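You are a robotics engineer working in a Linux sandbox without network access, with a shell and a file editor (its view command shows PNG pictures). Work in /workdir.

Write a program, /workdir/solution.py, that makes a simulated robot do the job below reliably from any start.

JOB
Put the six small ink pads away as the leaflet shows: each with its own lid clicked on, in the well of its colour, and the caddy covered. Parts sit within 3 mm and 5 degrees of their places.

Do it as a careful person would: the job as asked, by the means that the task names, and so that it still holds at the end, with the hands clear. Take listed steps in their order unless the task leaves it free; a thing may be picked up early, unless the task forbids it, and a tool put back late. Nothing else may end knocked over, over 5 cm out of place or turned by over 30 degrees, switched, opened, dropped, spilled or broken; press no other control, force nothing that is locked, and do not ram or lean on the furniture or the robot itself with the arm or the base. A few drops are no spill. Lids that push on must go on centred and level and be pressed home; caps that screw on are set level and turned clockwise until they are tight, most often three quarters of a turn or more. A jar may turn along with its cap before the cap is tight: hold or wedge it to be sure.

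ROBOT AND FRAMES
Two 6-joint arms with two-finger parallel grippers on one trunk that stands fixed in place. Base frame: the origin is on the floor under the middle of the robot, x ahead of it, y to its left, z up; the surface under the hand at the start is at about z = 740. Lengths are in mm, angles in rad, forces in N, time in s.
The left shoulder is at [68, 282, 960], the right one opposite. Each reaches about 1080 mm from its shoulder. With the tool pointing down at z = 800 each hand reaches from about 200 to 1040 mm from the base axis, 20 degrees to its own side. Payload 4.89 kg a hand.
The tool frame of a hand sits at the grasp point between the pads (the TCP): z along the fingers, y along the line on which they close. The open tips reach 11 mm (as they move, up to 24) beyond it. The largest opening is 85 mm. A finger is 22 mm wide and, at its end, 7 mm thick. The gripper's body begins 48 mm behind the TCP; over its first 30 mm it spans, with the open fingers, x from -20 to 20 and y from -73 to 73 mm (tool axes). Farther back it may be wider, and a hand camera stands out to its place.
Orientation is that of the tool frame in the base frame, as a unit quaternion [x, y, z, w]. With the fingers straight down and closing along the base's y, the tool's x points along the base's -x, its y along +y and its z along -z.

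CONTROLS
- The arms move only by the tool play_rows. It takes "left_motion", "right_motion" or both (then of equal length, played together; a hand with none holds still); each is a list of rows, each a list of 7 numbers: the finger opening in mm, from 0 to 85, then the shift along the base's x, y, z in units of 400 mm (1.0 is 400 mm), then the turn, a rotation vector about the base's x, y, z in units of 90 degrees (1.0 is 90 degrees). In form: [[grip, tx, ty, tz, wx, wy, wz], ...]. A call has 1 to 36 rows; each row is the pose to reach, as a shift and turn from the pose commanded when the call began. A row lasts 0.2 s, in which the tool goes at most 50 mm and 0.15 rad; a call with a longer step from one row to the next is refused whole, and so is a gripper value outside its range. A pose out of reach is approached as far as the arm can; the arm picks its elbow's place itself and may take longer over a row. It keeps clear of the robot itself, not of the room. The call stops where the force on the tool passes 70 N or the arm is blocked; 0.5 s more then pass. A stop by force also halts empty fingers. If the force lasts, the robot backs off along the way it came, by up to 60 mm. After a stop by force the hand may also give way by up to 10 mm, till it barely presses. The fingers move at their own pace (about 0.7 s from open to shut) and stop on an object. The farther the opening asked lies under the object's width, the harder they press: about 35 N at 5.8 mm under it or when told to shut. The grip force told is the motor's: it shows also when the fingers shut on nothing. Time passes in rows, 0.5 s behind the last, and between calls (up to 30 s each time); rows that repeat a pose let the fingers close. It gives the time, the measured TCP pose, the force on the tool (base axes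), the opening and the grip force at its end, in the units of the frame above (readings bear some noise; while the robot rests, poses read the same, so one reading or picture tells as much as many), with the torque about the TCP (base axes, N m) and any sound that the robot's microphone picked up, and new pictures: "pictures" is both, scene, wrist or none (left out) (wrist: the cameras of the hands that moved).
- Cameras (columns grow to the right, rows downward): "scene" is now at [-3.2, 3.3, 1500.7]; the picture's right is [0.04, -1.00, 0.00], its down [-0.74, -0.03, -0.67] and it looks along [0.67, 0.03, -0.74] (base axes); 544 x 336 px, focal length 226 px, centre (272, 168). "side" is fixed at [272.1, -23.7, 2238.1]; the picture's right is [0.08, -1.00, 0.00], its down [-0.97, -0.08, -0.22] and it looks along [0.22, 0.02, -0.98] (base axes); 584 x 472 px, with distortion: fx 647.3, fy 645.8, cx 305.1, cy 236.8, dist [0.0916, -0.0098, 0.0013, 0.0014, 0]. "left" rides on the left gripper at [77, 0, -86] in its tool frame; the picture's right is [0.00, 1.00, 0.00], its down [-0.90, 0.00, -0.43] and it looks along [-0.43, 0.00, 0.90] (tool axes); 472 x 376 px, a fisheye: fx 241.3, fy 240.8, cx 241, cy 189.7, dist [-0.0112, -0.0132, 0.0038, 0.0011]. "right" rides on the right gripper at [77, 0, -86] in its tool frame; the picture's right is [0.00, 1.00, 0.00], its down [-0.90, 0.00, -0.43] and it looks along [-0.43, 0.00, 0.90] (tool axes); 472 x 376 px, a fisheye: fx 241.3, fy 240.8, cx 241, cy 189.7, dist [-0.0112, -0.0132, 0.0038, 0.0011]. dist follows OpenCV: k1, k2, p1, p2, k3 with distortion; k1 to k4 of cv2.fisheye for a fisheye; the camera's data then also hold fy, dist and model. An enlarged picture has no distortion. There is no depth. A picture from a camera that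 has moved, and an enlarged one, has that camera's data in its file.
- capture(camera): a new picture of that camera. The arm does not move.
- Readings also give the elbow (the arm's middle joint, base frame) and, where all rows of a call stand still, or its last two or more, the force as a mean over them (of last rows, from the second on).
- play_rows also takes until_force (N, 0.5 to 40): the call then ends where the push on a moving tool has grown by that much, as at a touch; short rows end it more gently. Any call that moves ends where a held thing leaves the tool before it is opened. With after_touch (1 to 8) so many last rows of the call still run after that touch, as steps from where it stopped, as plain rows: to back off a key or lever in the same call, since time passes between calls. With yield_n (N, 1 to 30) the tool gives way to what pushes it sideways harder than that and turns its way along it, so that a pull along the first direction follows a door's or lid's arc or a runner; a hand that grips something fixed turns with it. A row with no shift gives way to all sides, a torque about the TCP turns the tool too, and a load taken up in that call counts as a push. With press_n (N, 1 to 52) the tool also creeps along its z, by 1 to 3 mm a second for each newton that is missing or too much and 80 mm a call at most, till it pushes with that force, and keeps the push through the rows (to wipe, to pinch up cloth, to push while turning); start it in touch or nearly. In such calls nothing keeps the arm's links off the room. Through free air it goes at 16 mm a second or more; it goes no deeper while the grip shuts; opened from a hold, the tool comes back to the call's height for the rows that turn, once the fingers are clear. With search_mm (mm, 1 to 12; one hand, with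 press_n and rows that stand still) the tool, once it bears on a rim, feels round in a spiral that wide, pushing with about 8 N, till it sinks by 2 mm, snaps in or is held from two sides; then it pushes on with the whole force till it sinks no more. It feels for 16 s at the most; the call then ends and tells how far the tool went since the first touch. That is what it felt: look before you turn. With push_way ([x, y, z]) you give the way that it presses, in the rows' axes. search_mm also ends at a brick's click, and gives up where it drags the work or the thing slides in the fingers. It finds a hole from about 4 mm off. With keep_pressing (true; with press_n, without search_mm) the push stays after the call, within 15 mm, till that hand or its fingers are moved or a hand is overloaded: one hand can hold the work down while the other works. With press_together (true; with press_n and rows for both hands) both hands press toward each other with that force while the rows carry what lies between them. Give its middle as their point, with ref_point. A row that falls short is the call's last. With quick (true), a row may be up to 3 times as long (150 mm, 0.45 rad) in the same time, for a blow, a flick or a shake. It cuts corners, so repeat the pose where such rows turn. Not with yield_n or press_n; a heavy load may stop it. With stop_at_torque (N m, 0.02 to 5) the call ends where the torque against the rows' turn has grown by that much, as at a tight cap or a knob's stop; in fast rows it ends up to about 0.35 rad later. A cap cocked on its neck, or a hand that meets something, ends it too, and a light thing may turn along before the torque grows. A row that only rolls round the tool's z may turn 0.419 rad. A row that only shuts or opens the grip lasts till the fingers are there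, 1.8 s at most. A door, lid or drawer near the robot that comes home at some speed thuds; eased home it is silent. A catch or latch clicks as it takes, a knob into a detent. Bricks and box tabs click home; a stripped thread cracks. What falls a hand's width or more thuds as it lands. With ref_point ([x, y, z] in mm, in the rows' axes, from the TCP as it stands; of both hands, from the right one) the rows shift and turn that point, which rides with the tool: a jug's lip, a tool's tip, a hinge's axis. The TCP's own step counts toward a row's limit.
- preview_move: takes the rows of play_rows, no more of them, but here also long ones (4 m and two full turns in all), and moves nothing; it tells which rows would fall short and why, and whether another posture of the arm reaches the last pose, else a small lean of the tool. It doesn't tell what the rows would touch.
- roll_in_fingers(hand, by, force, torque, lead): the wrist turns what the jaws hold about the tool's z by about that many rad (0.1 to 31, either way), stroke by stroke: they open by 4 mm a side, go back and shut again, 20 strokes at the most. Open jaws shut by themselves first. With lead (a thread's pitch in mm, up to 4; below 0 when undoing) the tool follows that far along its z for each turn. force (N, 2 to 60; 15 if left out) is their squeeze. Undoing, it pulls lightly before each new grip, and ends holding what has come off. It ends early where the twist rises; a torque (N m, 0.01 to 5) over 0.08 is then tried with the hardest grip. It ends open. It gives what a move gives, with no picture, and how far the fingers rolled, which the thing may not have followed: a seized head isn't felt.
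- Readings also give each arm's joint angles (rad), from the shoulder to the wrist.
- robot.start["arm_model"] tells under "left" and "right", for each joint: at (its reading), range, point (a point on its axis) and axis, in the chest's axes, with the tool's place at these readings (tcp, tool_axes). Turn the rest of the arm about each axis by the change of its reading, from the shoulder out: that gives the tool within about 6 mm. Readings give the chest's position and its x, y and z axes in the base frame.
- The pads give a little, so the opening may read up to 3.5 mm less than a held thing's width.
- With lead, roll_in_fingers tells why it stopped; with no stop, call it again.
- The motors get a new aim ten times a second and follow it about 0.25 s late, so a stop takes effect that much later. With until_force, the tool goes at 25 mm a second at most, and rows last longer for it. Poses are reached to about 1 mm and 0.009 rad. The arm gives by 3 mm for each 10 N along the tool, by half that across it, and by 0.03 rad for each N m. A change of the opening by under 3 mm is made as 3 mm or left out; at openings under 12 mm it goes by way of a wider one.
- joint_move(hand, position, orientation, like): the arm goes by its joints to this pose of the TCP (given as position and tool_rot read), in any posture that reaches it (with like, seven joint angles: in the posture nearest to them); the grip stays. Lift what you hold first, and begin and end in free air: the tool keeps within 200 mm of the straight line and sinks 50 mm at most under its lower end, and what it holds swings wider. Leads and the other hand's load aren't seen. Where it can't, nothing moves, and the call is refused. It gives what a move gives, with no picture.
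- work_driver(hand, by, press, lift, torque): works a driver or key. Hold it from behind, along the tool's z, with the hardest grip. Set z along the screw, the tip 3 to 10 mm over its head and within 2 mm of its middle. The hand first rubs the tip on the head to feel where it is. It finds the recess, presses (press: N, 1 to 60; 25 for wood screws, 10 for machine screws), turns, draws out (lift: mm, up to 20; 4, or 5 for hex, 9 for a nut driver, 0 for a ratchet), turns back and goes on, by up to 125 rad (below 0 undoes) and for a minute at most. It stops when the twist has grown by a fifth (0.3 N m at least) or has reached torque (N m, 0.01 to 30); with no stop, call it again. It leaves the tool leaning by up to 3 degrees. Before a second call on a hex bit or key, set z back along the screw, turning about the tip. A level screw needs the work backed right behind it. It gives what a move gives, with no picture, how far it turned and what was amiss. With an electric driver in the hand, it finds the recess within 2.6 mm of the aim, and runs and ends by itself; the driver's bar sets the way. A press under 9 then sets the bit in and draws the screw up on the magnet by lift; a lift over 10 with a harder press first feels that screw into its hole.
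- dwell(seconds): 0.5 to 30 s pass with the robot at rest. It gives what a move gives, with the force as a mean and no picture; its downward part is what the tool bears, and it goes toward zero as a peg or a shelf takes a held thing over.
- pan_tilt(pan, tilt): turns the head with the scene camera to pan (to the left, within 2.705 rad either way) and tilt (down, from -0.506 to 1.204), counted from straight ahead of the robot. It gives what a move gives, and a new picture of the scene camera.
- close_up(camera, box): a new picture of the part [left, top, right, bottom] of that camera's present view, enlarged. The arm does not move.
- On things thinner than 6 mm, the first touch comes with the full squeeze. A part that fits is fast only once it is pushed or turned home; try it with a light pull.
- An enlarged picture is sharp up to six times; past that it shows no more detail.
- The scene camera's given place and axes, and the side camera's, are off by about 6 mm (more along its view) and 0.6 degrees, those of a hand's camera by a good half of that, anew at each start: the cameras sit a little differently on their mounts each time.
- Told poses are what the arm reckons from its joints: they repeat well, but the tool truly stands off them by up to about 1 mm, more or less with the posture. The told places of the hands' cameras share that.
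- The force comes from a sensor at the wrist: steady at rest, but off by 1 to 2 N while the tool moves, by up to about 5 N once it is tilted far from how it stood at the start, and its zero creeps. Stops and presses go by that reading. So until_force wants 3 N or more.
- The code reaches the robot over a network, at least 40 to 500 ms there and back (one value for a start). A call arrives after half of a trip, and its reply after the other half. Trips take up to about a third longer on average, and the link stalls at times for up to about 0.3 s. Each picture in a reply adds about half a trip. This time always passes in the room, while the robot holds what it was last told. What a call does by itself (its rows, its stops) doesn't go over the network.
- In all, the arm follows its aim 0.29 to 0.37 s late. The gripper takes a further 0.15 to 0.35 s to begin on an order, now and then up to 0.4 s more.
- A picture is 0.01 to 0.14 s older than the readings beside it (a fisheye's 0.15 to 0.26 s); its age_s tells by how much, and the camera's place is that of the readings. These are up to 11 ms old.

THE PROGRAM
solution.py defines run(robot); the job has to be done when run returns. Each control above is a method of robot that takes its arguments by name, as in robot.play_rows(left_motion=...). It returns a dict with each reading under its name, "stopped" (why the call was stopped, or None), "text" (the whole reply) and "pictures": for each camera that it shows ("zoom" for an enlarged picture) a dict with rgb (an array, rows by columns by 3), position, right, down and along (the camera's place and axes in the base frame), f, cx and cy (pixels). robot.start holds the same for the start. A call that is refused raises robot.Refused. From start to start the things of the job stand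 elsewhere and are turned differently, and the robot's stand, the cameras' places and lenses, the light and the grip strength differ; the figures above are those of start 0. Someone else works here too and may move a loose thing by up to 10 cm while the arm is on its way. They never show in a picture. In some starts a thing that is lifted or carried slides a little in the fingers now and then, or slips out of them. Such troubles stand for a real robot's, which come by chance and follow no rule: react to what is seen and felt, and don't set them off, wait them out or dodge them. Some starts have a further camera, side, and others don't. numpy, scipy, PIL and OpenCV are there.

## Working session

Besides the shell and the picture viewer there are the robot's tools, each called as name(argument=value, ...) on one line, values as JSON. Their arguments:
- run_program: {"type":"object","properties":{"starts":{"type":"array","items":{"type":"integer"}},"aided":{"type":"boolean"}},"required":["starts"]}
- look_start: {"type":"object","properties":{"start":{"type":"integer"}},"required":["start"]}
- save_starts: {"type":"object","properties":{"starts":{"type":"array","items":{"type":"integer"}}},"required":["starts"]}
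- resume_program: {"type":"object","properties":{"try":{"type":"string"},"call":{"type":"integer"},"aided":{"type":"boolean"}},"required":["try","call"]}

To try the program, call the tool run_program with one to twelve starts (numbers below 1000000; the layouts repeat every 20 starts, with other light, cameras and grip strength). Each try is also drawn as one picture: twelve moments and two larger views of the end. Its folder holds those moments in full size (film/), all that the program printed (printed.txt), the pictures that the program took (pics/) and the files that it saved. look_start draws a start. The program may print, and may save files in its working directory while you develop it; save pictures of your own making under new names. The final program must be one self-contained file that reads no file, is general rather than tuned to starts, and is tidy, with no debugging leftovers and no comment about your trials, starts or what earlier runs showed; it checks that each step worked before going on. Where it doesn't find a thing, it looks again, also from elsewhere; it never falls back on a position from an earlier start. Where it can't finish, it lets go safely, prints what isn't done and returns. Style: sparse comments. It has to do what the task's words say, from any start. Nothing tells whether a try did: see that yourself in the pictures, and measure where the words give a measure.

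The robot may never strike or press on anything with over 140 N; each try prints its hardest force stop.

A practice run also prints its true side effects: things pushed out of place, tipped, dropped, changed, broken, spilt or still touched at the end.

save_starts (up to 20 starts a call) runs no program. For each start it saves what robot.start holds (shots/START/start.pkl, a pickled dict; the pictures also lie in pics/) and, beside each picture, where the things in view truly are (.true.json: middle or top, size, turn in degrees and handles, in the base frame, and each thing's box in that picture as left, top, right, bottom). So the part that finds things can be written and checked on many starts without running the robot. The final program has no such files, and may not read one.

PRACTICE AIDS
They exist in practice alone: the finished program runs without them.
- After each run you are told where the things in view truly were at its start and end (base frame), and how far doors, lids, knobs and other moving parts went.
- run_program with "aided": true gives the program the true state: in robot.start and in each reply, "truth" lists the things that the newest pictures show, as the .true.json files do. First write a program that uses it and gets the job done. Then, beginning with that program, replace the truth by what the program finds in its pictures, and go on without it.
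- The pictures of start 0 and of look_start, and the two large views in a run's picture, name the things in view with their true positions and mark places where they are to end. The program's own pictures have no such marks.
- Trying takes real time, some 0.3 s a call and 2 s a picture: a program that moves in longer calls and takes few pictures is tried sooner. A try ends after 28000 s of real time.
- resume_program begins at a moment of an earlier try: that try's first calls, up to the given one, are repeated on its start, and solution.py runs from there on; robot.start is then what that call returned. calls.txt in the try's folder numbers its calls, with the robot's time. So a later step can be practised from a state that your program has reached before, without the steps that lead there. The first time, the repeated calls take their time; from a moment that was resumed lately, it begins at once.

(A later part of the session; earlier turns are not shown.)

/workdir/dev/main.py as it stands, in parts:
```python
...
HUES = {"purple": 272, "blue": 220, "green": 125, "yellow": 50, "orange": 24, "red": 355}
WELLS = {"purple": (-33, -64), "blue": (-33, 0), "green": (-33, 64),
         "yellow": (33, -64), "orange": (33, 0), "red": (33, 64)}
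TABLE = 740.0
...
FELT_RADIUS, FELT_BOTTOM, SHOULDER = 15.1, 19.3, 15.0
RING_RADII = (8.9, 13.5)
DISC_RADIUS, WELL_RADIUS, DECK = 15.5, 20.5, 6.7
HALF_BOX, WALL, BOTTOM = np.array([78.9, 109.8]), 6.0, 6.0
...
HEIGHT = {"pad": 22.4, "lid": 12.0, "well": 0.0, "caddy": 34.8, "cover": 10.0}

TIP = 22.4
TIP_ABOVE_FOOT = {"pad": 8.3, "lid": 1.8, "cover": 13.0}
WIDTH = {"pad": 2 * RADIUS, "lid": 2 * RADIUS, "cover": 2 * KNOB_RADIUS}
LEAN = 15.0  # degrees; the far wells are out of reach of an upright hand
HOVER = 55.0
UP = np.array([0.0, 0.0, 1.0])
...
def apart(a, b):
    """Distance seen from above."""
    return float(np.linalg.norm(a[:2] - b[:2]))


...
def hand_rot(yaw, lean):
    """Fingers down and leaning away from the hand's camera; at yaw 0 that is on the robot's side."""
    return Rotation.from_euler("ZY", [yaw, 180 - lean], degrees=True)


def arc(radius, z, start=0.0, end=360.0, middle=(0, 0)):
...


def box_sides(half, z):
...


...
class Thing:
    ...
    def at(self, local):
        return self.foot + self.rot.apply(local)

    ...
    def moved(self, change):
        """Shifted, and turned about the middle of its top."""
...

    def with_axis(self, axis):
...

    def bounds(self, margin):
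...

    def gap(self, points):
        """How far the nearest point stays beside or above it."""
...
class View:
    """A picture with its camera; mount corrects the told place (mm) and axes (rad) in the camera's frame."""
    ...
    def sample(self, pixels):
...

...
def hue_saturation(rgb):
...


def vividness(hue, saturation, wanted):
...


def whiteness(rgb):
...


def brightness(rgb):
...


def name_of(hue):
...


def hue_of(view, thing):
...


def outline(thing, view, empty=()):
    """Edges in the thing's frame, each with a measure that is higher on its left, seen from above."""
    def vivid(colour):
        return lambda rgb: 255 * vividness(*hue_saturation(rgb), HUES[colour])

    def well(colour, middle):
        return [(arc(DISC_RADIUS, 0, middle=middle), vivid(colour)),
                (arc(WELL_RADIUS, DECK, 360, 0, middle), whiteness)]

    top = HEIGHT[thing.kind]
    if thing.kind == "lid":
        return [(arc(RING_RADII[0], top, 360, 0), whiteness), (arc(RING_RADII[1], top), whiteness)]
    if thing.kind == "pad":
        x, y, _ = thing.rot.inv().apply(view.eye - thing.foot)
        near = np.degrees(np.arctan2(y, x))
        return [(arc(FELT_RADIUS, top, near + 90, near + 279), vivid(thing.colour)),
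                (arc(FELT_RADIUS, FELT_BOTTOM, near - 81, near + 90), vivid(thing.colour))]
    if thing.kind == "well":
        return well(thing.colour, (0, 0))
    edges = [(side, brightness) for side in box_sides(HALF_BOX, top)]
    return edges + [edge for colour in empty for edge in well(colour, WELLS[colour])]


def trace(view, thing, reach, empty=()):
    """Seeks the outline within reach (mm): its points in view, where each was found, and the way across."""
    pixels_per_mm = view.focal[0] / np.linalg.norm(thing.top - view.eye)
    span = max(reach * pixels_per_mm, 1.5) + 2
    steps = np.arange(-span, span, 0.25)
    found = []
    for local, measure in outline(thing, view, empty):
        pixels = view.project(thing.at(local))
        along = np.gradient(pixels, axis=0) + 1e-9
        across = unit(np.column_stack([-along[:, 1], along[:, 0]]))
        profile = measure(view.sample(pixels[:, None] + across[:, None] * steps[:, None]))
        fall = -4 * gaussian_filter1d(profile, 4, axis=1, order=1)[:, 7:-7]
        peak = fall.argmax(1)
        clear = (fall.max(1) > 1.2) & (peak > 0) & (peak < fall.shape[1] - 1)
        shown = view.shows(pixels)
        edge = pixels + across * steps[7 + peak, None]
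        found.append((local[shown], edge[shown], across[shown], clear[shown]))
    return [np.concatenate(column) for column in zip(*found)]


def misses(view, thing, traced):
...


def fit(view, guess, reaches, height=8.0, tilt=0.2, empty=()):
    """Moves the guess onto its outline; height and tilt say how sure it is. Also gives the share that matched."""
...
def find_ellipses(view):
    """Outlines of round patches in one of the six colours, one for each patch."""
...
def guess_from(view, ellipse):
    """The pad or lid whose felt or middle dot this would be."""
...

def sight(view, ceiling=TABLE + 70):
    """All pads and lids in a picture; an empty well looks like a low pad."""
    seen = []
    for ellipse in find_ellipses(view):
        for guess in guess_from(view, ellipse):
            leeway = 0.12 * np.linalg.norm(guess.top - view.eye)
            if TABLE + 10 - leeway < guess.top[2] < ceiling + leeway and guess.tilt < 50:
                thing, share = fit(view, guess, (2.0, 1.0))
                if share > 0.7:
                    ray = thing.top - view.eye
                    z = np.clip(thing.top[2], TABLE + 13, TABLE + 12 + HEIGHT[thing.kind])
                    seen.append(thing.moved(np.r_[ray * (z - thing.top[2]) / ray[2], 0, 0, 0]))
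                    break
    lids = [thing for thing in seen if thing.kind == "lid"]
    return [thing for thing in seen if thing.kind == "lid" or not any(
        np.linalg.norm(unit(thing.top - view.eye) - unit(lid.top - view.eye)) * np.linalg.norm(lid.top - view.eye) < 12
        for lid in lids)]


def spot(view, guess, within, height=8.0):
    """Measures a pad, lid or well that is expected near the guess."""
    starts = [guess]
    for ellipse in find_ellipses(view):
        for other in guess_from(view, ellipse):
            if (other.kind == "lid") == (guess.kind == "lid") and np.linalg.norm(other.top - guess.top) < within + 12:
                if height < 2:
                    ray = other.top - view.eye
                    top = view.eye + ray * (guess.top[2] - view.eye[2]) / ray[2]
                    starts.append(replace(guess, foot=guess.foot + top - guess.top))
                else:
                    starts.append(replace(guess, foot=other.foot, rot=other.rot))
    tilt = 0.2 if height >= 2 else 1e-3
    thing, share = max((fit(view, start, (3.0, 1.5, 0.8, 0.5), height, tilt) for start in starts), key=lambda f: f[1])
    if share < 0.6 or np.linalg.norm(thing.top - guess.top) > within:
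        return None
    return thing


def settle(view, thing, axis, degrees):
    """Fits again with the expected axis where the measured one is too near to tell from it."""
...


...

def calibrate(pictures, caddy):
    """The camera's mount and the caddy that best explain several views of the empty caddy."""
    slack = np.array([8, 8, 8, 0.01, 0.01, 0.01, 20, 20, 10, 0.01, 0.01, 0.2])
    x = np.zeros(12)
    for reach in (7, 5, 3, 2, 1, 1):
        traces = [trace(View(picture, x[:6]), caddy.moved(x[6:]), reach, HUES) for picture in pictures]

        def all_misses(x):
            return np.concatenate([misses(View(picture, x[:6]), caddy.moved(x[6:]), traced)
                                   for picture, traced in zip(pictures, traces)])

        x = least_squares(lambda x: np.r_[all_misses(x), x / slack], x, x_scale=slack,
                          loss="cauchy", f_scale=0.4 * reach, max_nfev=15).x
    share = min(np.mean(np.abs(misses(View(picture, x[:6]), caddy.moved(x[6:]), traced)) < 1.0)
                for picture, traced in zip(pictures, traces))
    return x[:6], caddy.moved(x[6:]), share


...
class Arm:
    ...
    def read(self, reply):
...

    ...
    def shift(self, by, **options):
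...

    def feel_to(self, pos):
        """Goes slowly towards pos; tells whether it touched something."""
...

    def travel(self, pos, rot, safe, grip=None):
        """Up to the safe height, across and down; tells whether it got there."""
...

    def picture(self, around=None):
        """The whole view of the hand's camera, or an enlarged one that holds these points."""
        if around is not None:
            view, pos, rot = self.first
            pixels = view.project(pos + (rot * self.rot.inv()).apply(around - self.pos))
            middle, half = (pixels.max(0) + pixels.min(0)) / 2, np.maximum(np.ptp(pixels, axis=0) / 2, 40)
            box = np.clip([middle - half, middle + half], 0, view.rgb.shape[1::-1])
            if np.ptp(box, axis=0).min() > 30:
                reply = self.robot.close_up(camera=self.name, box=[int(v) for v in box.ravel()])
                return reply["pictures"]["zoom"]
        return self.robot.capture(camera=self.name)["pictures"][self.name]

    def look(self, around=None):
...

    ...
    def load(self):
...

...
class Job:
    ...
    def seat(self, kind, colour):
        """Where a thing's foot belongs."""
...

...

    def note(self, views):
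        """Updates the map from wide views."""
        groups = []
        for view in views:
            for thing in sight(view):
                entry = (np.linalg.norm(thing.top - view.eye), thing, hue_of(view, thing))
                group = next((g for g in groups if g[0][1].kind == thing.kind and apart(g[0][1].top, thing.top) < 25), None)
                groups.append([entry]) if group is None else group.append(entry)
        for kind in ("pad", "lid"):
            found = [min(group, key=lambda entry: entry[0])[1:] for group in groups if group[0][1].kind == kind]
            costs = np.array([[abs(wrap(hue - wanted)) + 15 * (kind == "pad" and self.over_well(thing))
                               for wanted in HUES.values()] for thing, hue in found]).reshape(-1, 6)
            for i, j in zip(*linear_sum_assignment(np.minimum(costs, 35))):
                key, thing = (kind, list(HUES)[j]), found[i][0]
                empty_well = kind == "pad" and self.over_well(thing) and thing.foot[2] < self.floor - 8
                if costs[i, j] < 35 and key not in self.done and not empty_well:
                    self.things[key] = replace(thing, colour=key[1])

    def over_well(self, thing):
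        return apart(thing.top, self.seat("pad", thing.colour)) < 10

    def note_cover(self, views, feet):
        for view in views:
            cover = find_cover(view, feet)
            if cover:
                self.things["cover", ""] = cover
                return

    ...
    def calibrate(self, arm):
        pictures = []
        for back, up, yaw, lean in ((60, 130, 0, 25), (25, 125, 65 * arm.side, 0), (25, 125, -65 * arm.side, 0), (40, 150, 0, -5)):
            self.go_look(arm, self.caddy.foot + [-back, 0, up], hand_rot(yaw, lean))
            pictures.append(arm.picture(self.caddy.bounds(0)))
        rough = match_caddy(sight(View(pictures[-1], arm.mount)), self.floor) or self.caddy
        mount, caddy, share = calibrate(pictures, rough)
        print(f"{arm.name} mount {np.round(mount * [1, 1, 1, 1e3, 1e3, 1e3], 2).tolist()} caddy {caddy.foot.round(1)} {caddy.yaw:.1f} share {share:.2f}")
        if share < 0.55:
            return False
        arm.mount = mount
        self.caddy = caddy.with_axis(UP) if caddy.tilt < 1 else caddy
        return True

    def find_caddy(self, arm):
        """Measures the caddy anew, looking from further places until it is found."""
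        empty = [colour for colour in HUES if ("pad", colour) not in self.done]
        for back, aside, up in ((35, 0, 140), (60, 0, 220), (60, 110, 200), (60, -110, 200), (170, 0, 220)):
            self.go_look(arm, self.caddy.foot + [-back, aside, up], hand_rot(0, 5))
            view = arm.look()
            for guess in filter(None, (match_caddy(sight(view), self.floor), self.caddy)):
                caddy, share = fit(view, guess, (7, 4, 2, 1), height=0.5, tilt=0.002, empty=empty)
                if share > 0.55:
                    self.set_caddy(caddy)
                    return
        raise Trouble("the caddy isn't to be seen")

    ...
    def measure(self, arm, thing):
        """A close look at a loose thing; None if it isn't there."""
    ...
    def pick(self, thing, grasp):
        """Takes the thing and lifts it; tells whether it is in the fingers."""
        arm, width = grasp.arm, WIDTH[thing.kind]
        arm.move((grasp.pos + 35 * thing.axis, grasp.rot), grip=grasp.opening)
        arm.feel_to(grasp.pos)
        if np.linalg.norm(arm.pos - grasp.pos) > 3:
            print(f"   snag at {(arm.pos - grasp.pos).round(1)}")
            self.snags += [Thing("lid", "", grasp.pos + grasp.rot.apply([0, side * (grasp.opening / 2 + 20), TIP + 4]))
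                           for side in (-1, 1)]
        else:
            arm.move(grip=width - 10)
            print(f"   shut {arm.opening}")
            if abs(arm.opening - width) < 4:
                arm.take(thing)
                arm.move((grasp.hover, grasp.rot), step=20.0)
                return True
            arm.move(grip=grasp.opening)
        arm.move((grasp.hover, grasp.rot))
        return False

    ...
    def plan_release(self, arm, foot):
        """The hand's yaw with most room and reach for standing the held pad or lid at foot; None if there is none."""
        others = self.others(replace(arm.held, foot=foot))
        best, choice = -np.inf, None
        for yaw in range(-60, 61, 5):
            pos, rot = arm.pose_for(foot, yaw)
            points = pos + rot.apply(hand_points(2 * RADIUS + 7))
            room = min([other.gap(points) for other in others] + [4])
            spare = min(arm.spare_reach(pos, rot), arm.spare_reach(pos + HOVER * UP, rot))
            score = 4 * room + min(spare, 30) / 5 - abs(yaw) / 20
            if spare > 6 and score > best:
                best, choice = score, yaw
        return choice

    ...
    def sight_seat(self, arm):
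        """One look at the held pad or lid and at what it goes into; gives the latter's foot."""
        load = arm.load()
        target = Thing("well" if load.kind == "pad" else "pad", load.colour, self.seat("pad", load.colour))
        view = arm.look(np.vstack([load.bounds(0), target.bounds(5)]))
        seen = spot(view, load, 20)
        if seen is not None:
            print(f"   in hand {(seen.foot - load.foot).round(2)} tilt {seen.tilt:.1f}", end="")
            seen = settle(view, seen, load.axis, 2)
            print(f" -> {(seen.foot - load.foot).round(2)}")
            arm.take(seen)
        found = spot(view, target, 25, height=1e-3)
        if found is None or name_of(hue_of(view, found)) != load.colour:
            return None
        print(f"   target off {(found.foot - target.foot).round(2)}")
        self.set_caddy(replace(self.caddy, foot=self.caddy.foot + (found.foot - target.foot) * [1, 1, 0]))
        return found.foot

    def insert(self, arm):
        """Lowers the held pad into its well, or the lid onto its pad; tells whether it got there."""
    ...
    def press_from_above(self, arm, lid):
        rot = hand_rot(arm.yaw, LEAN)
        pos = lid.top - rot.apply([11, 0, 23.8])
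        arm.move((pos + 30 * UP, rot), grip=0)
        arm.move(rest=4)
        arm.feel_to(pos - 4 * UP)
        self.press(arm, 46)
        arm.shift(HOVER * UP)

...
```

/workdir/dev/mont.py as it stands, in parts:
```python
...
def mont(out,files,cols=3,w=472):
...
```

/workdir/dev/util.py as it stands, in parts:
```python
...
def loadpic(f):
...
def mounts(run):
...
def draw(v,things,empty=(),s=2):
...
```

```bash
cd /workdir && python - <<'E'
s=open('dev/main.py').read()
def rep(a,b,c=1):
    global s
    assert s.count(a)>=1,a
    s=s.replace(a,b)
rep("DISC_RADIUS, WELL_RADIUS, DECK = 15.5, 20.5, 6.7","DISC_RADIUS, WELL_RADIUS, DECK = 16.0, 20.75, 6.7")
rep('''def outline(thing, view, empty=()):
    """Edges in the thing's frame, each with a measure that is higher on its left, seen from above."""
    def vivid(colour):
        return lambda rgb: 255 * vividness(*hue_saturation(rgb), HUES[colour])

    def well(colour, middle):
        return [(arc(DISC_RADIUS, 0, middle=middle), vivid(colour)),
                (arc(WELL_RADIUS, DECK, 360, 0, middle), whiteness)]

    top = HEIGHT[thing.kind]
    if thing.kind == "lid":
        return [(arc(RING_RADII[0], top, 360, 0), whiteness), (arc(RING_RADII[1], top), whiteness)]
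    if thing.kind == "pad":
        x, y, _ = thing.rot.inv().apply(view.eye - thing.foot)
        near = np.degrees(np.arctan2(y, x))
        return [(arc(FELT_RADIUS, top, near + 90, near + 279), vivid(thing.colour)),
                (arc(FELT_RADIUS, FELT_BOTTOM, near - 81, near + 90), vivid(thing.colour))]
    if thing.kind == "well":
        return well(thing.colour, (0, 0))
    edges = [(side, brightness) for side in box_sides(HALF_BOX, top)]
    return edges + [edge for colour in empty for edge in well(colour, WELLS[colour])]
''','''def outline(thing, view, empty=()):
    """Edges in the thing's frame, each with the colour that lies on its left, seen from above."""
    def well(colour, middle):
        return [(arc(DISC_RADIUS, 0, middle=middle), colour), (arc(WELL_RADIUS, DECK, 360, 0, middle), "white")]

    top = HEIGHT[thing.kind]
    if thing.kind == "lid":
        return [(arc(RING_RADII[0], top, 360, 0), "white"), (arc(RING_RADII[1], top), "white")]
    if thing.kind == "pad":
        x, y, _ = thing.rot.inv().apply(view.eye - thing.foot)
        near = np.degrees(np.arctan2(y, x))
        return [(arc(FELT_RADIUS, top, near + 90, near + 279), thing.colour),
                (arc(FELT_RADIUS, FELT_BOTTOM, near - 81, near + 90), thing.colour)]
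    if thing.kind == "well":
        return well(thing.colour, (0, 0))
    edges = [(side, "light") for side in box_sides(HALF_BOX, top)]
    return edges + [edge for colour in empty for edge in well(colour, WELLS[colour])]


def amount_of(colour, profiles, fine):
    """How much of a colour each sample has; fine is in linear light, where blur doesn't shift an edge."""
    if fine:
        profiles = profiles ** 2.2
        profiles = 150 * profiles / (profiles.mean((1, 2), keepdims=True) + 300)
    if colour not in HUES:
        return whiteness(profiles) if colour == "white" else brightness(profiles)
    if fine:
        return profiles @ np.cos(np.radians(HUES[colour] - np.array([0, 120, 240])))
    return 255 * vividness(*hue_saturation(profiles), HUES[colour])
''')
rep('''    for local, measure in outline(thing, view, empty):''','''    for local, colour in outline(thing, view, empty):''')
rep('''profile = measure(view.sample(pixels[:, None] + across[:, None] * steps[:, None]))''','''profile = amount_of(colour, view.sample(pixels[:, None] + across[:, None] * steps[:, None]), reach < 1)''')
rep('''                    ray = thing.top - view.eye
                    z = np.clip(thing.top[2], TABLE + 13, TABLE + 12 + HEIGHT[thing.kind])
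                    seen.append(thing.moved(np.r_[ray * (z - thing.top[2]) / ray[2], 0, 0, 0]))
''','''                    seen.append(at_height(view, thing, np.clip(thing.foot[2], TABLE, TABLE + 10)))
''')
rep('''def sight(view, ceiling''','''def at_height(view, thing, z):
    """The thing, slid along the line of sight until its foot is at z."""
    ray = thing.top - view.eye
    return replace(thing, foot=thing.foot + ray * (z - thing.foot[2]) / ray[2])


def sight(view, ceiling''')
rep('''def spot(view, guess, within, height=8.0):
    """Measures a pad, lid or well that is expected near the guess."""
    starts = [guess]
    for ellipse in find_ellipses(view):
        for other in guess_from(view, ellipse):
            if (other.kind == "lid") == (guess.kind == "lid") and np.linalg.norm(other.top - guess.top) < within + 12:
                if height < 2:
                    ray = other.top - view.eye
                    top = view.eye + ray * (guess.top[2] - view.eye[2]) / ray[2]
                    starts.append(replace(guess, foot=guess.foot + top - guess.top))
                else:
                    starts.append(replace(guess, foot=other.foot, rot=other.rot))
    tilt = 0.2 if height >= 2 else 1e-3
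    thing, share = max((fit(view, start, (3.0, 1.5, 0.8, 0.5), height, tilt) for start in starts), key=lambda f: f[1])
''','''def spot(view, guess, within, tilt=0.2):
    """Measures a pad, lid or well that is expected near the guess."""
    starts = [guess]
    for ellipse in find_ellipses(view):
        for other in guess_from(view, ellipse):
            if (other.kind == "lid") == (guess.kind == "lid") and np.linalg.norm(other.top - guess.top) < within + 12:
                start = replace(guess, foot=guess.foot + other.top - guess.top)
                starts.append(start.with_axis(other.axis) if tilt > 0.1 else start)
    thing, share = max((fit(view, start, (3.0, 1.5, 0.8, 0.5), tilt=tilt) for start in starts), key=lambda f: f[1])
''')
rep('''        found = spot(view, target, 25, height=1e-3)
        if found is None or name_of(hue_of(view, found)) != load.colour:
            return None
        print(f"   target off {(found.foot - target.foot).round(2)}")
''','''        found = spot(view, target, 25, tilt=1e-4)
        if found is None or name_of(hue_of(view, found)) != load.colour or abs(found.foot[2] - self.floor) > 5:
            return None
        print(f"   target off {(found.foot - target.foot).round(2)}", end="")
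        found = at_height(view, found, self.floor)
        print(f" -> {(found.foot - target.foot).round(2)}")
''')
rep('''def calibrate(pictures, caddy):
    """The camera's mount and the caddy that best explain several views of the empty caddy."""
    slack = np.array([8, 8, 8, 0.01, 0.01, 0.01, 20, 20, 10, 0.01, 0.01, 0.2])
    x = np.zeros(12)
    for reach in (7, 5, 3, 2, 1, 1):''','''def calibrate(pictures, caddy, height):
    """The camera's mount and the caddy that best explain several views of the empty caddy."""
    slack = np.array([8, 8, 8, 0.01, 0.01, 0.01, 20, 20, height, 0.01, 0.01, 0.2])
    x = np.zeros(12)
    for reach in (7, 5, 3, 2, 0.9, 0.9):''')
rep('''        mount, caddy, share = calibrate(pictures, rough)
''','''        mount, caddy, share = calibrate(pictures, rough, 10)
        print(f"free {np.round(mount * [1, 1, 1, 1e3, 1e3, 1e3], 2).tolist()} caddy {caddy.foot.round(1)} {caddy.yaw:.1f} share {share:.2f}")
        if share < 0.55:
            return False
        floor = self.feel_floor(arm, caddy)
        mount, caddy, share = calibrate(pictures, replace(caddy, foot=np.r_[caddy.foot[:2], floor]), 1e-4)
''')
rep('''    def find_caddy(self, arm):''','''    def feel_floor(self, arm, caddy):
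        """The height of the wells' floor, by a touch on the deck between them."""
        rot = hand_rot(0, LEAN)
        tip = rot.apply(SHUT_TIP)
        pos = caddy.at([0, 32, DECK]) - tip
        arm.travel(pos + 15 * UP, rot, self.safe, grip=0)
        touched = arm.feel_to(pos - 8 * UP)
        floor = (arm.pos + arm.rot.apply(SHUT_TIP))[2] - DECK
        print(f"floor {floor:.2f} {arm.force} {arm.opening}")
        arm.shift(HOVER * UP)
        return floor if touched and abs(floor - caddy.foot[2]) < 6 else caddy.foot[2]

    def find_caddy(self, arm):''')
rep("TIP = 22.4\n","TIP = 22.4\nSHUT_TIP = np.array([-11, 0, 23.8])\n")
rep("pos = lid.top - rot.apply([11, 0, 23.8])","pos = lid.top - rot.apply(SHUT_TIP)")
a=s.index('    def note(self, views):');b=s.index('    def note_cover')
s=s[:a]+'''    def note(self, views):
        """Updates the map from wide views; near and repeated sightings count most."""
        sightings = [(np.linalg.norm(thing.top - view.eye), replace(thing, colour=name_of(hue_of(view, thing))))
                     for view in views for thing in sight(view)]
        groups = []
        for distance, thing in sorted(sightings, key=lambda sighting: sighting[0]):
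            if distance < 480 and not self.is_well(thing):
                group = next((g for g in groups if str(g[0]) == str(thing) and apart(g[0].top, thing.top) < 25), None)
                if group is None:
                    groups.append(group := [thing, 0.0])
                group[1] += distance ** -2
        for thing, _ in sorted(groups, key=lambda group: group[1]):
            if (thing.kind, thing.colour) not in self.done:
                self.things[thing.kind, thing.colour] = thing

    def is_well(self, thing):
        return thing.kind == "pad" and self.caddy.gap(thing.top[None]) < 90 and any(
            apart(thing.top, self.seat("pad", colour)) < 25 for colour in HUES)

    def over_well(self, thing):
        return apart(thing.top, self.seat("pad", thing.colour)) < 10

'''+s[b:]
open('dev/main.py','w').write(s)
E
python - <<'E'
import sys; sys.path.insert(0,'/workdir/dev')
from main import *
r=hand_rot(0,15); print(r.apply([11,0,23.8]), r.apply([-11,0,23.8]))
E
```

```text
[ -4.46529082   0.         -25.83604416] [ 16.78507736   0.         -20.14202517]
```

```bash
cd /workdir && sed -i 's/SHUT_TIP = np.array(\[-11, 0, 23.8\])/SHUT_TIP = np.array([11, 0, 23.8])/' dev/main.py && cp dev/main.py solution.py
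```

```text
(no output)
```

run_program(starts=[0], aided=true)

```text
start 0: the program ran to its end; ended at 317 s after 195 calls; force stops 0; side effects: none; picture: runs/009_start0/film.png
truly, at the start (base frame, mm): ink caddy middle [820.0, -50.0, 768.0], turned -90.0 degrees; small ink pad middle [805.0, 342.0, 759.0], turned -120.0 degrees; small ink pad middle [797.0, 121.0, 759.0], turned -155.0 degrees; small ink pad middle [874.0, 376.0, 759.0], turned 149.0 degrees; small ink pad middle [867.0, 103.0, 759.0], turned -71.0 degrees; small ink pad middle [778.0, 216.0, 759.0], turned 7.0 degrees; small ink pad middle [538.0, 56.0, 751.0], turned 30.0 degrees; caddy cover middle [818.0, -315.0, 764.0], turned 89.0 degrees; small ink lid middle [651.0, 15.0, 754.0], turned -43.0 degrees; small ink lid middle [466.0, 142.0, 746.0], turned -11.0 degrees; small ink lid middle [567.0, -232.0, 746.0], turned -39.0 degrees; small ink lid middle [646.0, -345.0, 754.0], turned 163.0 degrees; small ink lid middle [701.0, -229.0, 754.0], turned 1.0 degrees; small ink lid middle [581.0, -154.0, 752.0], turned -164.0 degrees; brown project board middle [760.0, -50.0, 744.0], turned -90.0 degrees
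truly, at the end (base frame, mm): ink caddy middle [821.0, -52.0, 768.0], turned -89.0 degrees; small ink pad middle [805.0, 342.0, 759.0], turned -120.0 degrees; small ink pad middle [797.0, 121.0, 759.0], turned -155.0 degrees; small ink pad middle [874.0, 376.0, 759.0], turned 149.0 degrees; small ink pad middle [867.0, 103.0, 759.0], turned -71.0 degrees; small ink pad middle [778.0, 216.0, 759.0], turned 7.0 degrees; small ink pad middle [790.0, -117.0, 765.0], turned -16.0 degrees; caddy cover middle [818.0, -315.0, 764.0], turned 89.0 degrees; small ink lid middle [651.0, 15.0, 754.0], turned -43.0 degrees; small ink lid middle [466.0, 142.0, 746.0], turned -11.0 degrees; small ink lid middle [567.0, -232.0, 746.0], turned -39.0 degrees; small ink lid middle [646.0, -345.0, 754.0], turned 163.0 degrees; small ink lid middle [701.0, -229.0, 754.0], turned 1.0 degrees; small ink lid middle [581.0, -154.0, 752.0], turned -164.0 degrees; folded teal t-shirt middle [695.0, -632.0, 771.0], turned -89.0 degrees; folded teal t-shirt middle [698.0, -628.0, 750.0], turned -91.0 degrees
3  0.  ]
   touch [-0.2  0.6  6.2] yaw -45
   set down purple pad at [671.3 -65.3 749.4]
purple pad
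   saw purple pad at [670.8 -65.5 750.7] tilt 0.5 hue 269
   shut 39.7
   in hand [-0.05 -0.97 -1.34] tilt 0.4 -> [-0.29 -0.44 -1.01]
   target off [-0.51  0.29  0.52] -> [-0.28  0.04  0.  ]
   touch [-0.1  0.4  6.7] yaw -45
   in hand [0.3  0.21 0.09] tilt 1.0 -> [ 0.77 -0.06 -0.25]
   target off [0.02 0.4  0.78] -> [0.39 0.05 0.  ]
   touch [0.1 0.6 5.4] yaw -40
   in hand [-0.48  0.1   0.06] tilt 0.5 -> [-0.8   0.67  0.44]
   target off [-0.26 -0.01  0.79] -> [ 0.13 -0.36  0.  ]
   touch [-0.1  0.6  7.3] yaw -40
   in hand [ 0.97 -1.27 -0.61] tilt 0.8 -> [ 0.44 -0.52 -0.07]
   target off [-0.25  0.39  0.77] -> [0.09 0.02 0.  ]
   touch [-0.4 -0.   5.9] yaw -45
   set down purple pad at [672.  -65.8 749.4]
purple pad
   saw purple pad at [671.3 -66.1 750.4] tilt 0.3 hue 269
   shut 39.7
   in hand [ 0.83 -0.69 -1.23] tilt 0.7 -> [ 0.36 -0.24 -0.87]
   target off [ 0.04 -0.53  0.7 ] -> [ 0.37 -0.84  0.  ]
   touch [-0.2  0.3  5.5] yaw -40
   in hand [ 0.51 -0.44 -0.02] tilt 0.6 -> [-0.21  0.35  0.62]
   target off [-0.17  0.17  0.93] -> [ 0.28 -0.24  0.  ]
   touch [-0.2  1.2  6.3] yaw -40
   in hand [ 0.35 -0.36 -0.65] tilt 0.9 -> [-0.16  0.47 -0.06]
   target off [0.   0.38 0.76] -> [0.34 0.01 0.  ]
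   touch [-0.2  0.9  7. ] yaw -45
   in hand [ 0.78 -0.67 -0.56] tilt 0.8 -> [0.24 0.14 0.03]
   target off [-0.22  0.32  0.63] -> [0.05 0.02 0.  ]
   touch [0.6 0.2 7.7] yaw -45
   set down purple pad at [672.9 -67.1 749.8]
purple pad
   saw purple pad at [672.7 -67.6 750.6] tilt 0.4 hue 269
   shut 39.7
   in hand [ 0.72 -0.61 -1.1 ] tilt 0.6 -> [ 0.46 -0.29 -0.87]
   target off [-0.59  0.36  0.71] -> [-0.28  0.03  0.  ]
   touch [-0.1  0.2  0.8] yaw -45
   saw purple pad at [ 790.1 -117.2  753.1] tilt 6.0 hue 268
purple pad
   saw purple pad at [ 790.3 -117.2  754.5] tilt 2.6 hue 268
   saw purple pad at [ 789.7 -117.1  753.3] tilt 6.5 hue 268
   saw purple pad at [ 790.6 -117.4  754.9] tilt 2.4 hue 268
   saw purple pad at [ 789.6 -116.8  753.8] tilt 6.6 hue 268
   saw purple pad at [ 790.2 -117.2  754.4] tilt 2.7 hue 267
   saw purple pad at [ 789.7 -117.   753.7] tilt 6.6 hue 267
   saw purple pad at [ 790.3 -116.9  754.6] tilt 2.5 hue 267
   saw purple pad at [ 789.7 -116.9  753.6] tilt 6.6 hue 268
   saw purple pad at [ 789.8 -115.7  756.5] tilt 0.7 hue 268
   saw purple pad at [ 789.8 -117.   753.4] tilt 6.4 hue 268
Not finished: it can't be measured
```

```bash
cd /workdir && head -50 runs/009_start0/printed.txt; ls runs/009_start0/pics | grep png | tr '\n' ' '
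```

```text
free [0.03, -1.27, -8.09, 1.06, -1.19, -4.05] caddy [819.7 -50.  754.3] 0.1 share 0.94
floor 754.46 [-0.4  0.6  0.4] 0.0
left mount [0.05, -1.14, -8.27, 1.2, -1.29, -4.01] caddy [819.7 -50.  754.5] 0.1 share 0.94
free [4.92, 0.44, 3.55, 0.53, 4.18, -2.29] caddy [819.7 -49.7 754.4] 0.1 share 0.93
floor 754.37 [1.1 0.2 1.3] 0.0
right mount [4.9, 0.44, 3.57, 0.59, 4.28, -2.24] caddy [819.7 -49.7 754.4] 0.1 share 0.93
map cover [ 817. -314.  749.] 0
map blue lid [ 700. -229.  748.] 4
map green lid [ 645. -344.  750.] 5
map orange lid [464. 144. 740.] 10
map purple lid [ 582. -154.  745.] 15
map red lid [650.  15. 750.] 1
map yellow lid [ 566. -235.  740.] 10
map blue pad [782. 211. 740.] 1
map green pad [872. 103. 740.] 2
map orange pad [807. 121. 740.] 14
map purple pad [536.  55. 740.] 3
map red pad [806. 341. 749.] 7
map yellow pad [879. 375. 746.] 9
purple pad
   saw purple pad at [536.6  56.2 742.4] tilt 0.3 hue 269
   shut 39.7
   in hand [ 0.54 -0.06 -1.15] tilt 0.6 -> [ 0.21  0.41 -0.82]
   target off [-0.26  0.31  0.58] -> [-0.01  0.03  0.  ]
   touch [-0.3  0.7  5.9] yaw -45
   in hand [ 0.66 -0.76 -0.4 ] tilt 0.5 -> [ 0.25 -0.26 -0.02]
   target off [ 0.02 -0.16  0.76] -> [ 0.36 -0.51  0.  ]
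   touch [-0.   0.4  6.6] yaw -45
   in hand [ 0.37 -0.73 -0.2 ] tilt 0.6 -> [ 0.09 -0.26  0.11]
   target off [-0.24  0.19  0.72] -> [ 0.08 -0.14  0.  ]
   touch [0.2 0.5 6.2] yaw -45
   in hand [-0.01 -0.03 -0.38] tilt 0.8 -> [-0.46  0.66  0.11]
   target off [0.05 0.36 0.57] -> [0.3  0.09 0.  ]
   touch [-0.5  0.8  6.8] yaw -45
   set down purple pad at [671.4 -65.6 749.6]
purple pad
   saw purple pad at [670.6 -66.  750. ] tilt 0.4 hue 268
   shut 39.7
   in hand [ 0.67 -0.33 -1.12] tilt 0.5 -> [ 0.37  0.05 -0.84]
   target off [-0.24  0.24  0.73] -> [ 0.12 -0.09  0.  ]
   touch [0.2 0.2 6.9] yaw -40
   in hand [ 0.09 -0.3   0.28] tilt 0.4 -> [-0.05 -0.07  0.43]
   target off [-0.44  0.26  0.78] -> [-0.07 -0.07  0.  ]
   touch [-0.2  0.9  6.2] yaw -40
   in hand [-0.14  0.09 -0.02] tilt 0.5 -> [-0.22  0.47  0.2 ]
   target off [-0.32  0.33  0.86] -> [ 0.09 -0.04  0.  ]
   touch [-0.8  0.6  6.5] yaw -40
   in hand [ 0.49 -0.66 -0.8 ] tilt 0.8 -> [ 0.13 -0.23 -0.49]
   target off [0.09 0.1  0.69] -> [ 0.39 -0.23  0.  ]
   touch [-0.2  0.6  6.2] yaw -45
000_left.png 000_right.png 000_scene.png 000_side.png 003_left.png 006_left.png 009_left.png 011_left.png 014_zoom.png 016_zoom.png 019_zoom.png 021_zoom.png 029_right.png 031_right.png 034_right.png 036_right.png 039_zoom.png 041_zoom.png 044_zoom.png 046_zoom.png 053_zoom.png 061_zoom.png 067_zoom.png 073_zoom.png 079_zoom.png 090_zoom.png 097_zoom.png 103_zoom.png 109_zoom.png 115_zoom.png 125_zoom.png 132_zoom.png 138_zoom.png 144_zoom.png 149_zoom.png 160_zoom.png 166_zoom.png 172_zoom.png 177_zoom.png 183_zoom.png 193_zoom.png 200_zoom.png 205_zoom.png 207_zoom.png 209_zoom.png 212_zoom.png 214_zoom.png 216_zoom.png 218_zoom.png 220_zoom.png 222_zoom.png 224_zoom.png 227_zoom.png 
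```

```bash
cd /workdir && cat > /tmp/t.py <<'E'
import sys; sys.path.insert(0,'dev')
from util import *
import main
R='runs/009_start0';m=mounts(R)
ims=[]
for n,g in (('053',[537,56,740]),('090',[671,-66,748]),('061',[787,-114,809]),('205',[790,-117,754]),('207',[790,-117,754]),('209',[790,-117,754])):
    v=View(loadpic(f'{R}/pics/{n}_zoom'),m['right'])
    t=spot(v,Thing('pad','purple',np.array(g,float)),25)
    print(n,t.foot,t.tilt); t=settle(v,t,UP,10); print('   ',t.foot)
    print(misses(v,t,trace(v,t,.8)).round(1))
    ims.append(draw(v,[t]))
mont('/tmp/m.png',ims,3,620)
E
python /tmp/t.py
```

```text
053 [536.69  56.21 742.35] 0.20547358055771864
    [536.78  56.15 742.28]
[-0.6 -0.1  0.4  0.4  0.1  0.1  0.1  0.1 -0.1 -0.1 -0.1 -0.1 -0.1  0.1 -0.1 -0.1  0.1  0.4  0.1 -0.4 -0.4  2.9  5.6  5.   5.  -0.6 -0.1  0.4  0.6  0.1  0.1  0.6  0.6 -0.1 -0.1 -1.1 -0.9  5.   4.4
  2.1]
090 [670.56 -65.96 750.06] 0.393774199219587
    [670.84 -65.9  749.81]
[-0.4 -0.2  0.3  0.6  0.6  0.1 -0.2  0.1  0.1 -0.2 -0.2 -0.2 -0.2  0.1  0.1  0.1  0.1  0.3  0.3  0.1 -0.7  3.6  5.3  5.  -0.9 -0.2  0.1  0.1  0.3  0.6  0.8  0.3  0.1 -1.2 -1.2 -0.7  5.   5.6  3.3]
061 [ 787.43 -114.08  807.87] 0.35815893090237877
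    [ 787.05 -113.56  808.26]
[-3.9 -0.1  0.1  0.4  0.4  0.1 -0.1 -0.4 -0.4 -0.1 -0.4 -0.1 -0.1  0.1 -0.1  0.4  0.6  1.1  0.9 -1.1  4.1  5.  -1.4 -0.4  5.  -0.1 -0.4 -0.4  5.   5.   5.   0.6 -0.1  0.6 -0.4 -0.6  2.1  5.   5. ]
205 [ 790.18 -117.27  753.01] 5.94353897738216
    [ 792.54 -118.6   752.52]
[-2.1 -0.1 -1.1  0.9  2.4  3.4  4.4  4.9  5.4  5.   5.   5.   5.   5.   5.   5.   5.4  4.7  3.4  1.7  0.2 -3.3 -4.1 -1.3 -0.6 -0.3  0.2  1.9  2.9  2.9  3.7  4.4  3.4  3.7  2.7  1.9  0.7 -0.6 -1.6
 -3.3]
207 [ 790.36 -117.05  754.71] 2.5186204851116525
    [ 789.48 -114.9   757.07]
[ 3.5  3.3  3.3  3.   0.3  0.3 -0.2  0.   0.   0.   0.   0.  -0.2  0.   0.3  0.  -0.2 -0.2  0.   0.3  0.  -0.2  0.8  2.5  0.3  0.  -0.2 -0.5  0.   0.3  0.  -0.2 -0.2  0.   0.   5.   5.   5.   5.
  5. ]
209 [ 789.59 -117.05  753.47] 6.546060791676447
    [ 791.09 -117.03  756.51]
[ 1.3  1.   3.8  5.   5.   5.   5.   5.   5.   5.   5.   5.   5.   5.   5.   5.   5.   5.   5.   5.   5.5  0.3 -1.  -1.   0.3 -0.7 -0.7  0.3  0.5  0.8  1.3  1.3  0.5  0.  -0.2 -0.5 -1.5 -2.  -2.5
 -2.7]
```

View /tmp/m.png

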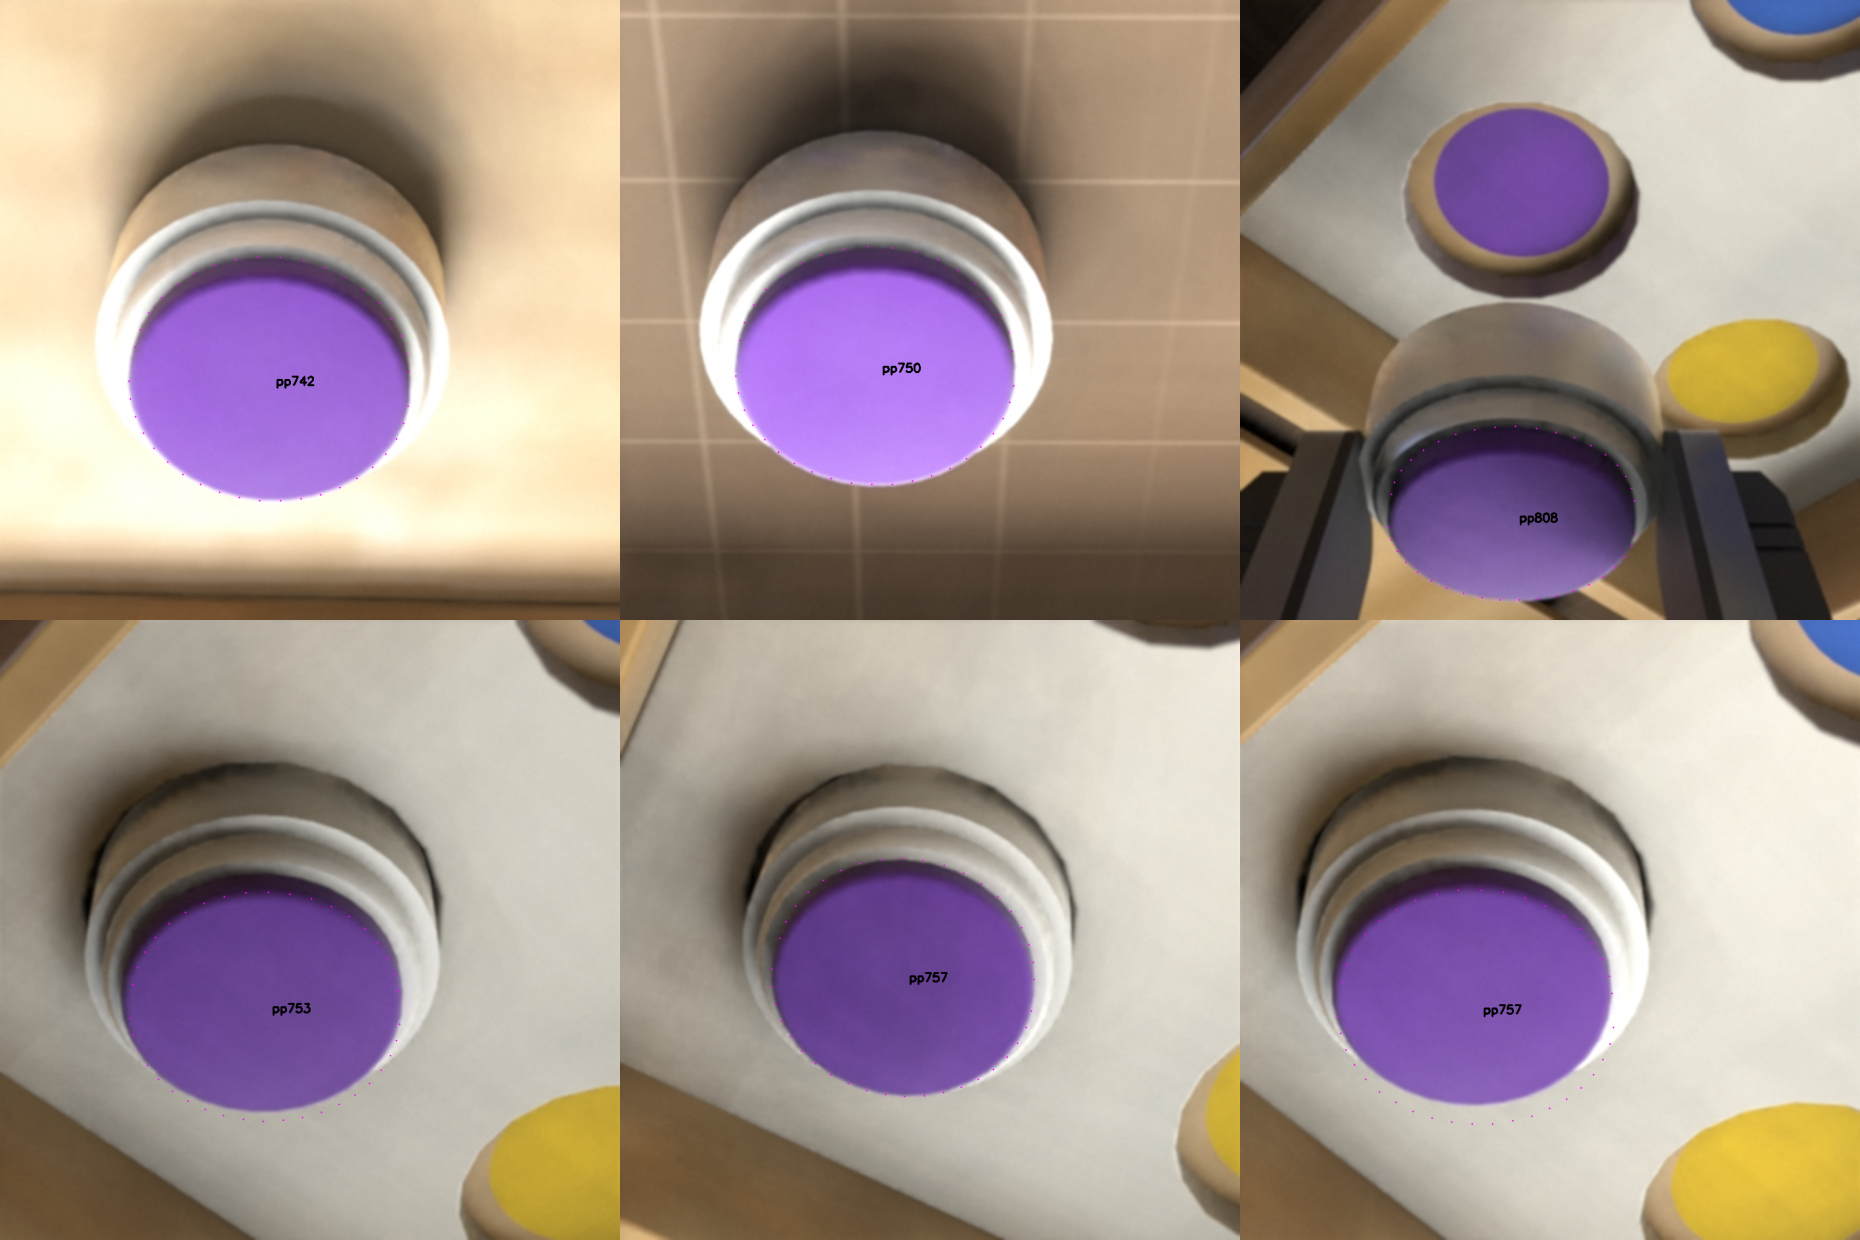

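```bash
cd /workdir && python - <<'E'
s=open('dev/main.py').read()
def rep(a,b,c=1):
    global s
    assert s.count(a)>=1,a
    s=s.replace(a,b)
rep("steps[:, None]), reach < 1)","steps[:, None]), reach < 1 and thing.kind != 'pad')")
rep('''            print(f"   shut {arm.opening}")
''','''            print(f"   shut {arm.opening}")
            if thing.is_round: print("   standing", getattr(spot(arm.look(thing.bounds(10)), thing, 20), "foot", np.zeros(3)).round(2))
''')
rep("room = min([other.gap(points) for other in others] + [4])","room = min([other.gap(points) for other in others] + [3])")
rep('''    def picture(self, around=None):
        """The whole view of the hand's camera, or an enlarged one that holds these points."""
''','''    def picture(self, around=None):
        """The whole view of the hand's camera, or an enlarged one that holds these points."""
        self.robot.__dict__["n"] = self.robot.__dict__.get("n", -1) + 1
        print(f"   [{self.robot.n}]", end="")
''')
open('dev/main.py','w').write(s)
E
cp dev/main.py solution.py
```

```text
(no output)
```

run_program(starts=[0], aided=true)

```text
start 0: the program ran to its end; ended at 552 s after 352 calls; force stops 0; side effects: none; picture: runs/010_start0/film.png
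truly, at the start (base frame, mm): ink caddy middle [820.0, -50.0, 768.0], turned -90.0 degrees; small ink pad middle [805.0, 342.0, 759.0], turned -120.0 degrees; small ink pad middle [797.0, 121.0, 759.0], turned -155.0 degrees; small ink pad middle [874.0, 376.0, 759.0], turned 149.0 degrees; small ink pad middle [867.0, 103.0, 759.0], turned -71.0 degrees; small ink pad middle [778.0, 216.0, 759.0], turned 7.0 degrees; small ink pad middle [538.0, 56.0, 751.0], turned 30.0 degrees; caddy cover middle [818.0, -315.0, 764.0], turned 89.0 degrees; small ink lid middle [651.0, 15.0, 754.0], turned -43.0 degrees; small ink lid middle [466.0, 142.0, 746.0], turned -11.0 degrees; small ink lid middle [567.0, -232.0, 746.0], turned -39.0 degrees; small ink lid middle [646.0, -345.0, 754.0], turned 163.0 degrees; small ink lid middle [701.0, -229.0, 754.0], turned 1.0 degrees; small ink lid middle [581.0, -154.0, 752.0], turned -164.0 degrees; brown project board middle [760.0, -50.0, 744.0], turned -90.0 degrees
truly, at the end (base frame, mm): ink caddy middle [821.0, -50.0, 768.0], turned -90.0 degrees; small ink pad middle [805.0, 342.0, 759.0], turned -120.0 degrees; small ink pad middle [797.0, 121.0, 759.0], turned -155.0 degrees; small ink pad middle [874.0, 376.0, 759.0], turned 149.0 degrees; small ink pad middle [867.0, 103.0, 759.0], turned -71.0 degrees; small ink pad middle [778.0, 216.0, 759.0], turned 7.0 degrees; small ink pad middle [673.0, -65.0, 759.0], turned 29.0 degrees; caddy cover middle [818.0, -315.0, 764.0], turned 89.0 degrees; small ink lid middle [651.0, 15.0, 754.0], turned -43.0 degrees; small ink lid middle [466.0, 142.0, 746.0], turned -11.0 degrees; small ink lid middle [567.0, -232.0, 746.0], turned -39.0 degrees; small ink lid middle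 [646.0, -345.0, 754.0], turned 163.0 degrees; small ink lid middle [701.0, -229.0, 754.0], turned 1.0 degrees; small ink lid middle [581.0, -154.0, 752.0], turned -164.0 degrees; folded teal t-shirt middle [695.0, -632.0, 771.0], turned -89.0 degrees; folded teal t-shirt middle [698.0, -628.0, 750.0], turned -91.0 degrees
own purple pad at [670.7 -65.2 749.6]
purple pad
   [58]   saw purple pad at [671.9 -65.2 749.2] tilt 0.2 hue 269
   shut 39.7
   [59]   standing [672.25 -65.03 748.52]
   [60]   in hand [ 0.78  0.1  -0.12] tilt 0.7 -> [-0.15  0.1   0.39]
   target off [-0.6  -0.14  1.11] -> [ 0.12 -0.17  0.  ]
   touch [-0.9  0.4  6.4] yaw 0
   [61]   in hand [ 0.79 -0.28 -0.65] tilt 0.9 -> [-0.27 -0.29 -0.07]
   target off [-0.78  0.02  1.14] -> [-0.04 -0.01  0.  ]
   touch [-0.3  0.3  7. ] yaw 0
   [62]   in hand [ 1.09  0.21 -0.44] tilt 0.8 -> [-0.14  0.24  0.26]
   target off [-0.66  0.05  1.14] -> [0.09 0.02 0.  ]
   touch [0.7 0.4 8.3] yaw 0
   [63]   in hand [ 0.92  0.38 -1.08] tilt 0.7 -> [-0.15  0.39 -0.48]
   target off [-0.94  0.34  0.84] -> [-0.4   0.32  0.  ]
   touch [ 0.  -0.1  7. ] yaw 0
   set down purple pad at [671.1 -64.6 749.4]
purple pad
   [64]   saw purple pad at [671.7 -65.  749.6] tilt 0.1 hue 269
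   shut 39.7
   [65]   standing [672.3  -65.1  748.55]
   [66]   in hand [ 0.67 -0.22 -0.46] tilt 0.8 -> [-0.39 -0.2   0.15]
   target off [-0.26 -0.05  0.88] -> [ 0.32 -0.07  0.  ]
   touch [-0.5  0.6  7. ] yaw 0
   [67]   in hand [ 1.06 -0.11 -0.83] tilt 0.8 -> [ 0.08 -0.1  -0.29]
   target off [-0.73  0.06  0.73] -> [-0.26  0.04  0.  ]
   touch [-0.4 -0.1  6.5] yaw 0
   [68]   in hand [ 0.81  0.16 -0.42] tilt 0.9 -> [-0.35  0.12  0.24]
   target off [-0.48  0.09  0.83] -> [0.05 0.07 0.  ]
   touch [-0.3  0.2  6.9] yaw 0
   [69]   in hand [ 1.53 -0.12 -0.79] tilt 0.9 -> [ 0.39 -0.16 -0.16]
   target off [-0.32 -0.11  0.67] -> [ 0.11 -0.13  0.  ]
   touch [-0.  -0.   6.9] yaw 0
   set down purple pad at [671.4 -64.8 749.5]
purple pad
   [70]   saw purple pad at [671.  -64.9 749. ] tilt 0.2 hue 269
   shut 39.7
   [71]   standing [671.7  -64.8  748.55]
   [72]   in hand [ 0.44  0.23 -0.31] tilt 0.7 -> [-0.47  0.22  0.19]
   target off [-0.44 -0.02  0.88] -> [ 0.13 -0.05  0.  ]
   touch [-0.7  0.3  6.5] yaw 0
   [73]   in hand [ 0.96 -0.29 -0.29] tilt 0.8 -> [-0.09 -0.32  0.3 ]
   target off [-0.58 -0.08  1.04] -> [ 0.09 -0.11  0.  ]
   touch [-0.3  0.3  7. ] yaw 0
   [74]   in hand [ 1.09  0.59 -0.91] tilt 1.0 -> [-0.07  0.59 -0.25]
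   target off [-0.66  0.37  0.85] -> [-0.11  0.34  0.  ]
   touch [-0.1 -0.2  7. ] yaw 0
   [75]   in hand [ 1.32 -0.42 -0.61] tilt 1.0 -> [-0.04 -0.42  0.16]
   target off [-0.47 -0.21  0.93] -> [ 0.13 -0.23  0.  ]
   touch [-0.2 -0.3  7.4] yaw 0
   set down purple pad at [671.7 -64.7 749.5]
Not finished: it wouldn't go in
```

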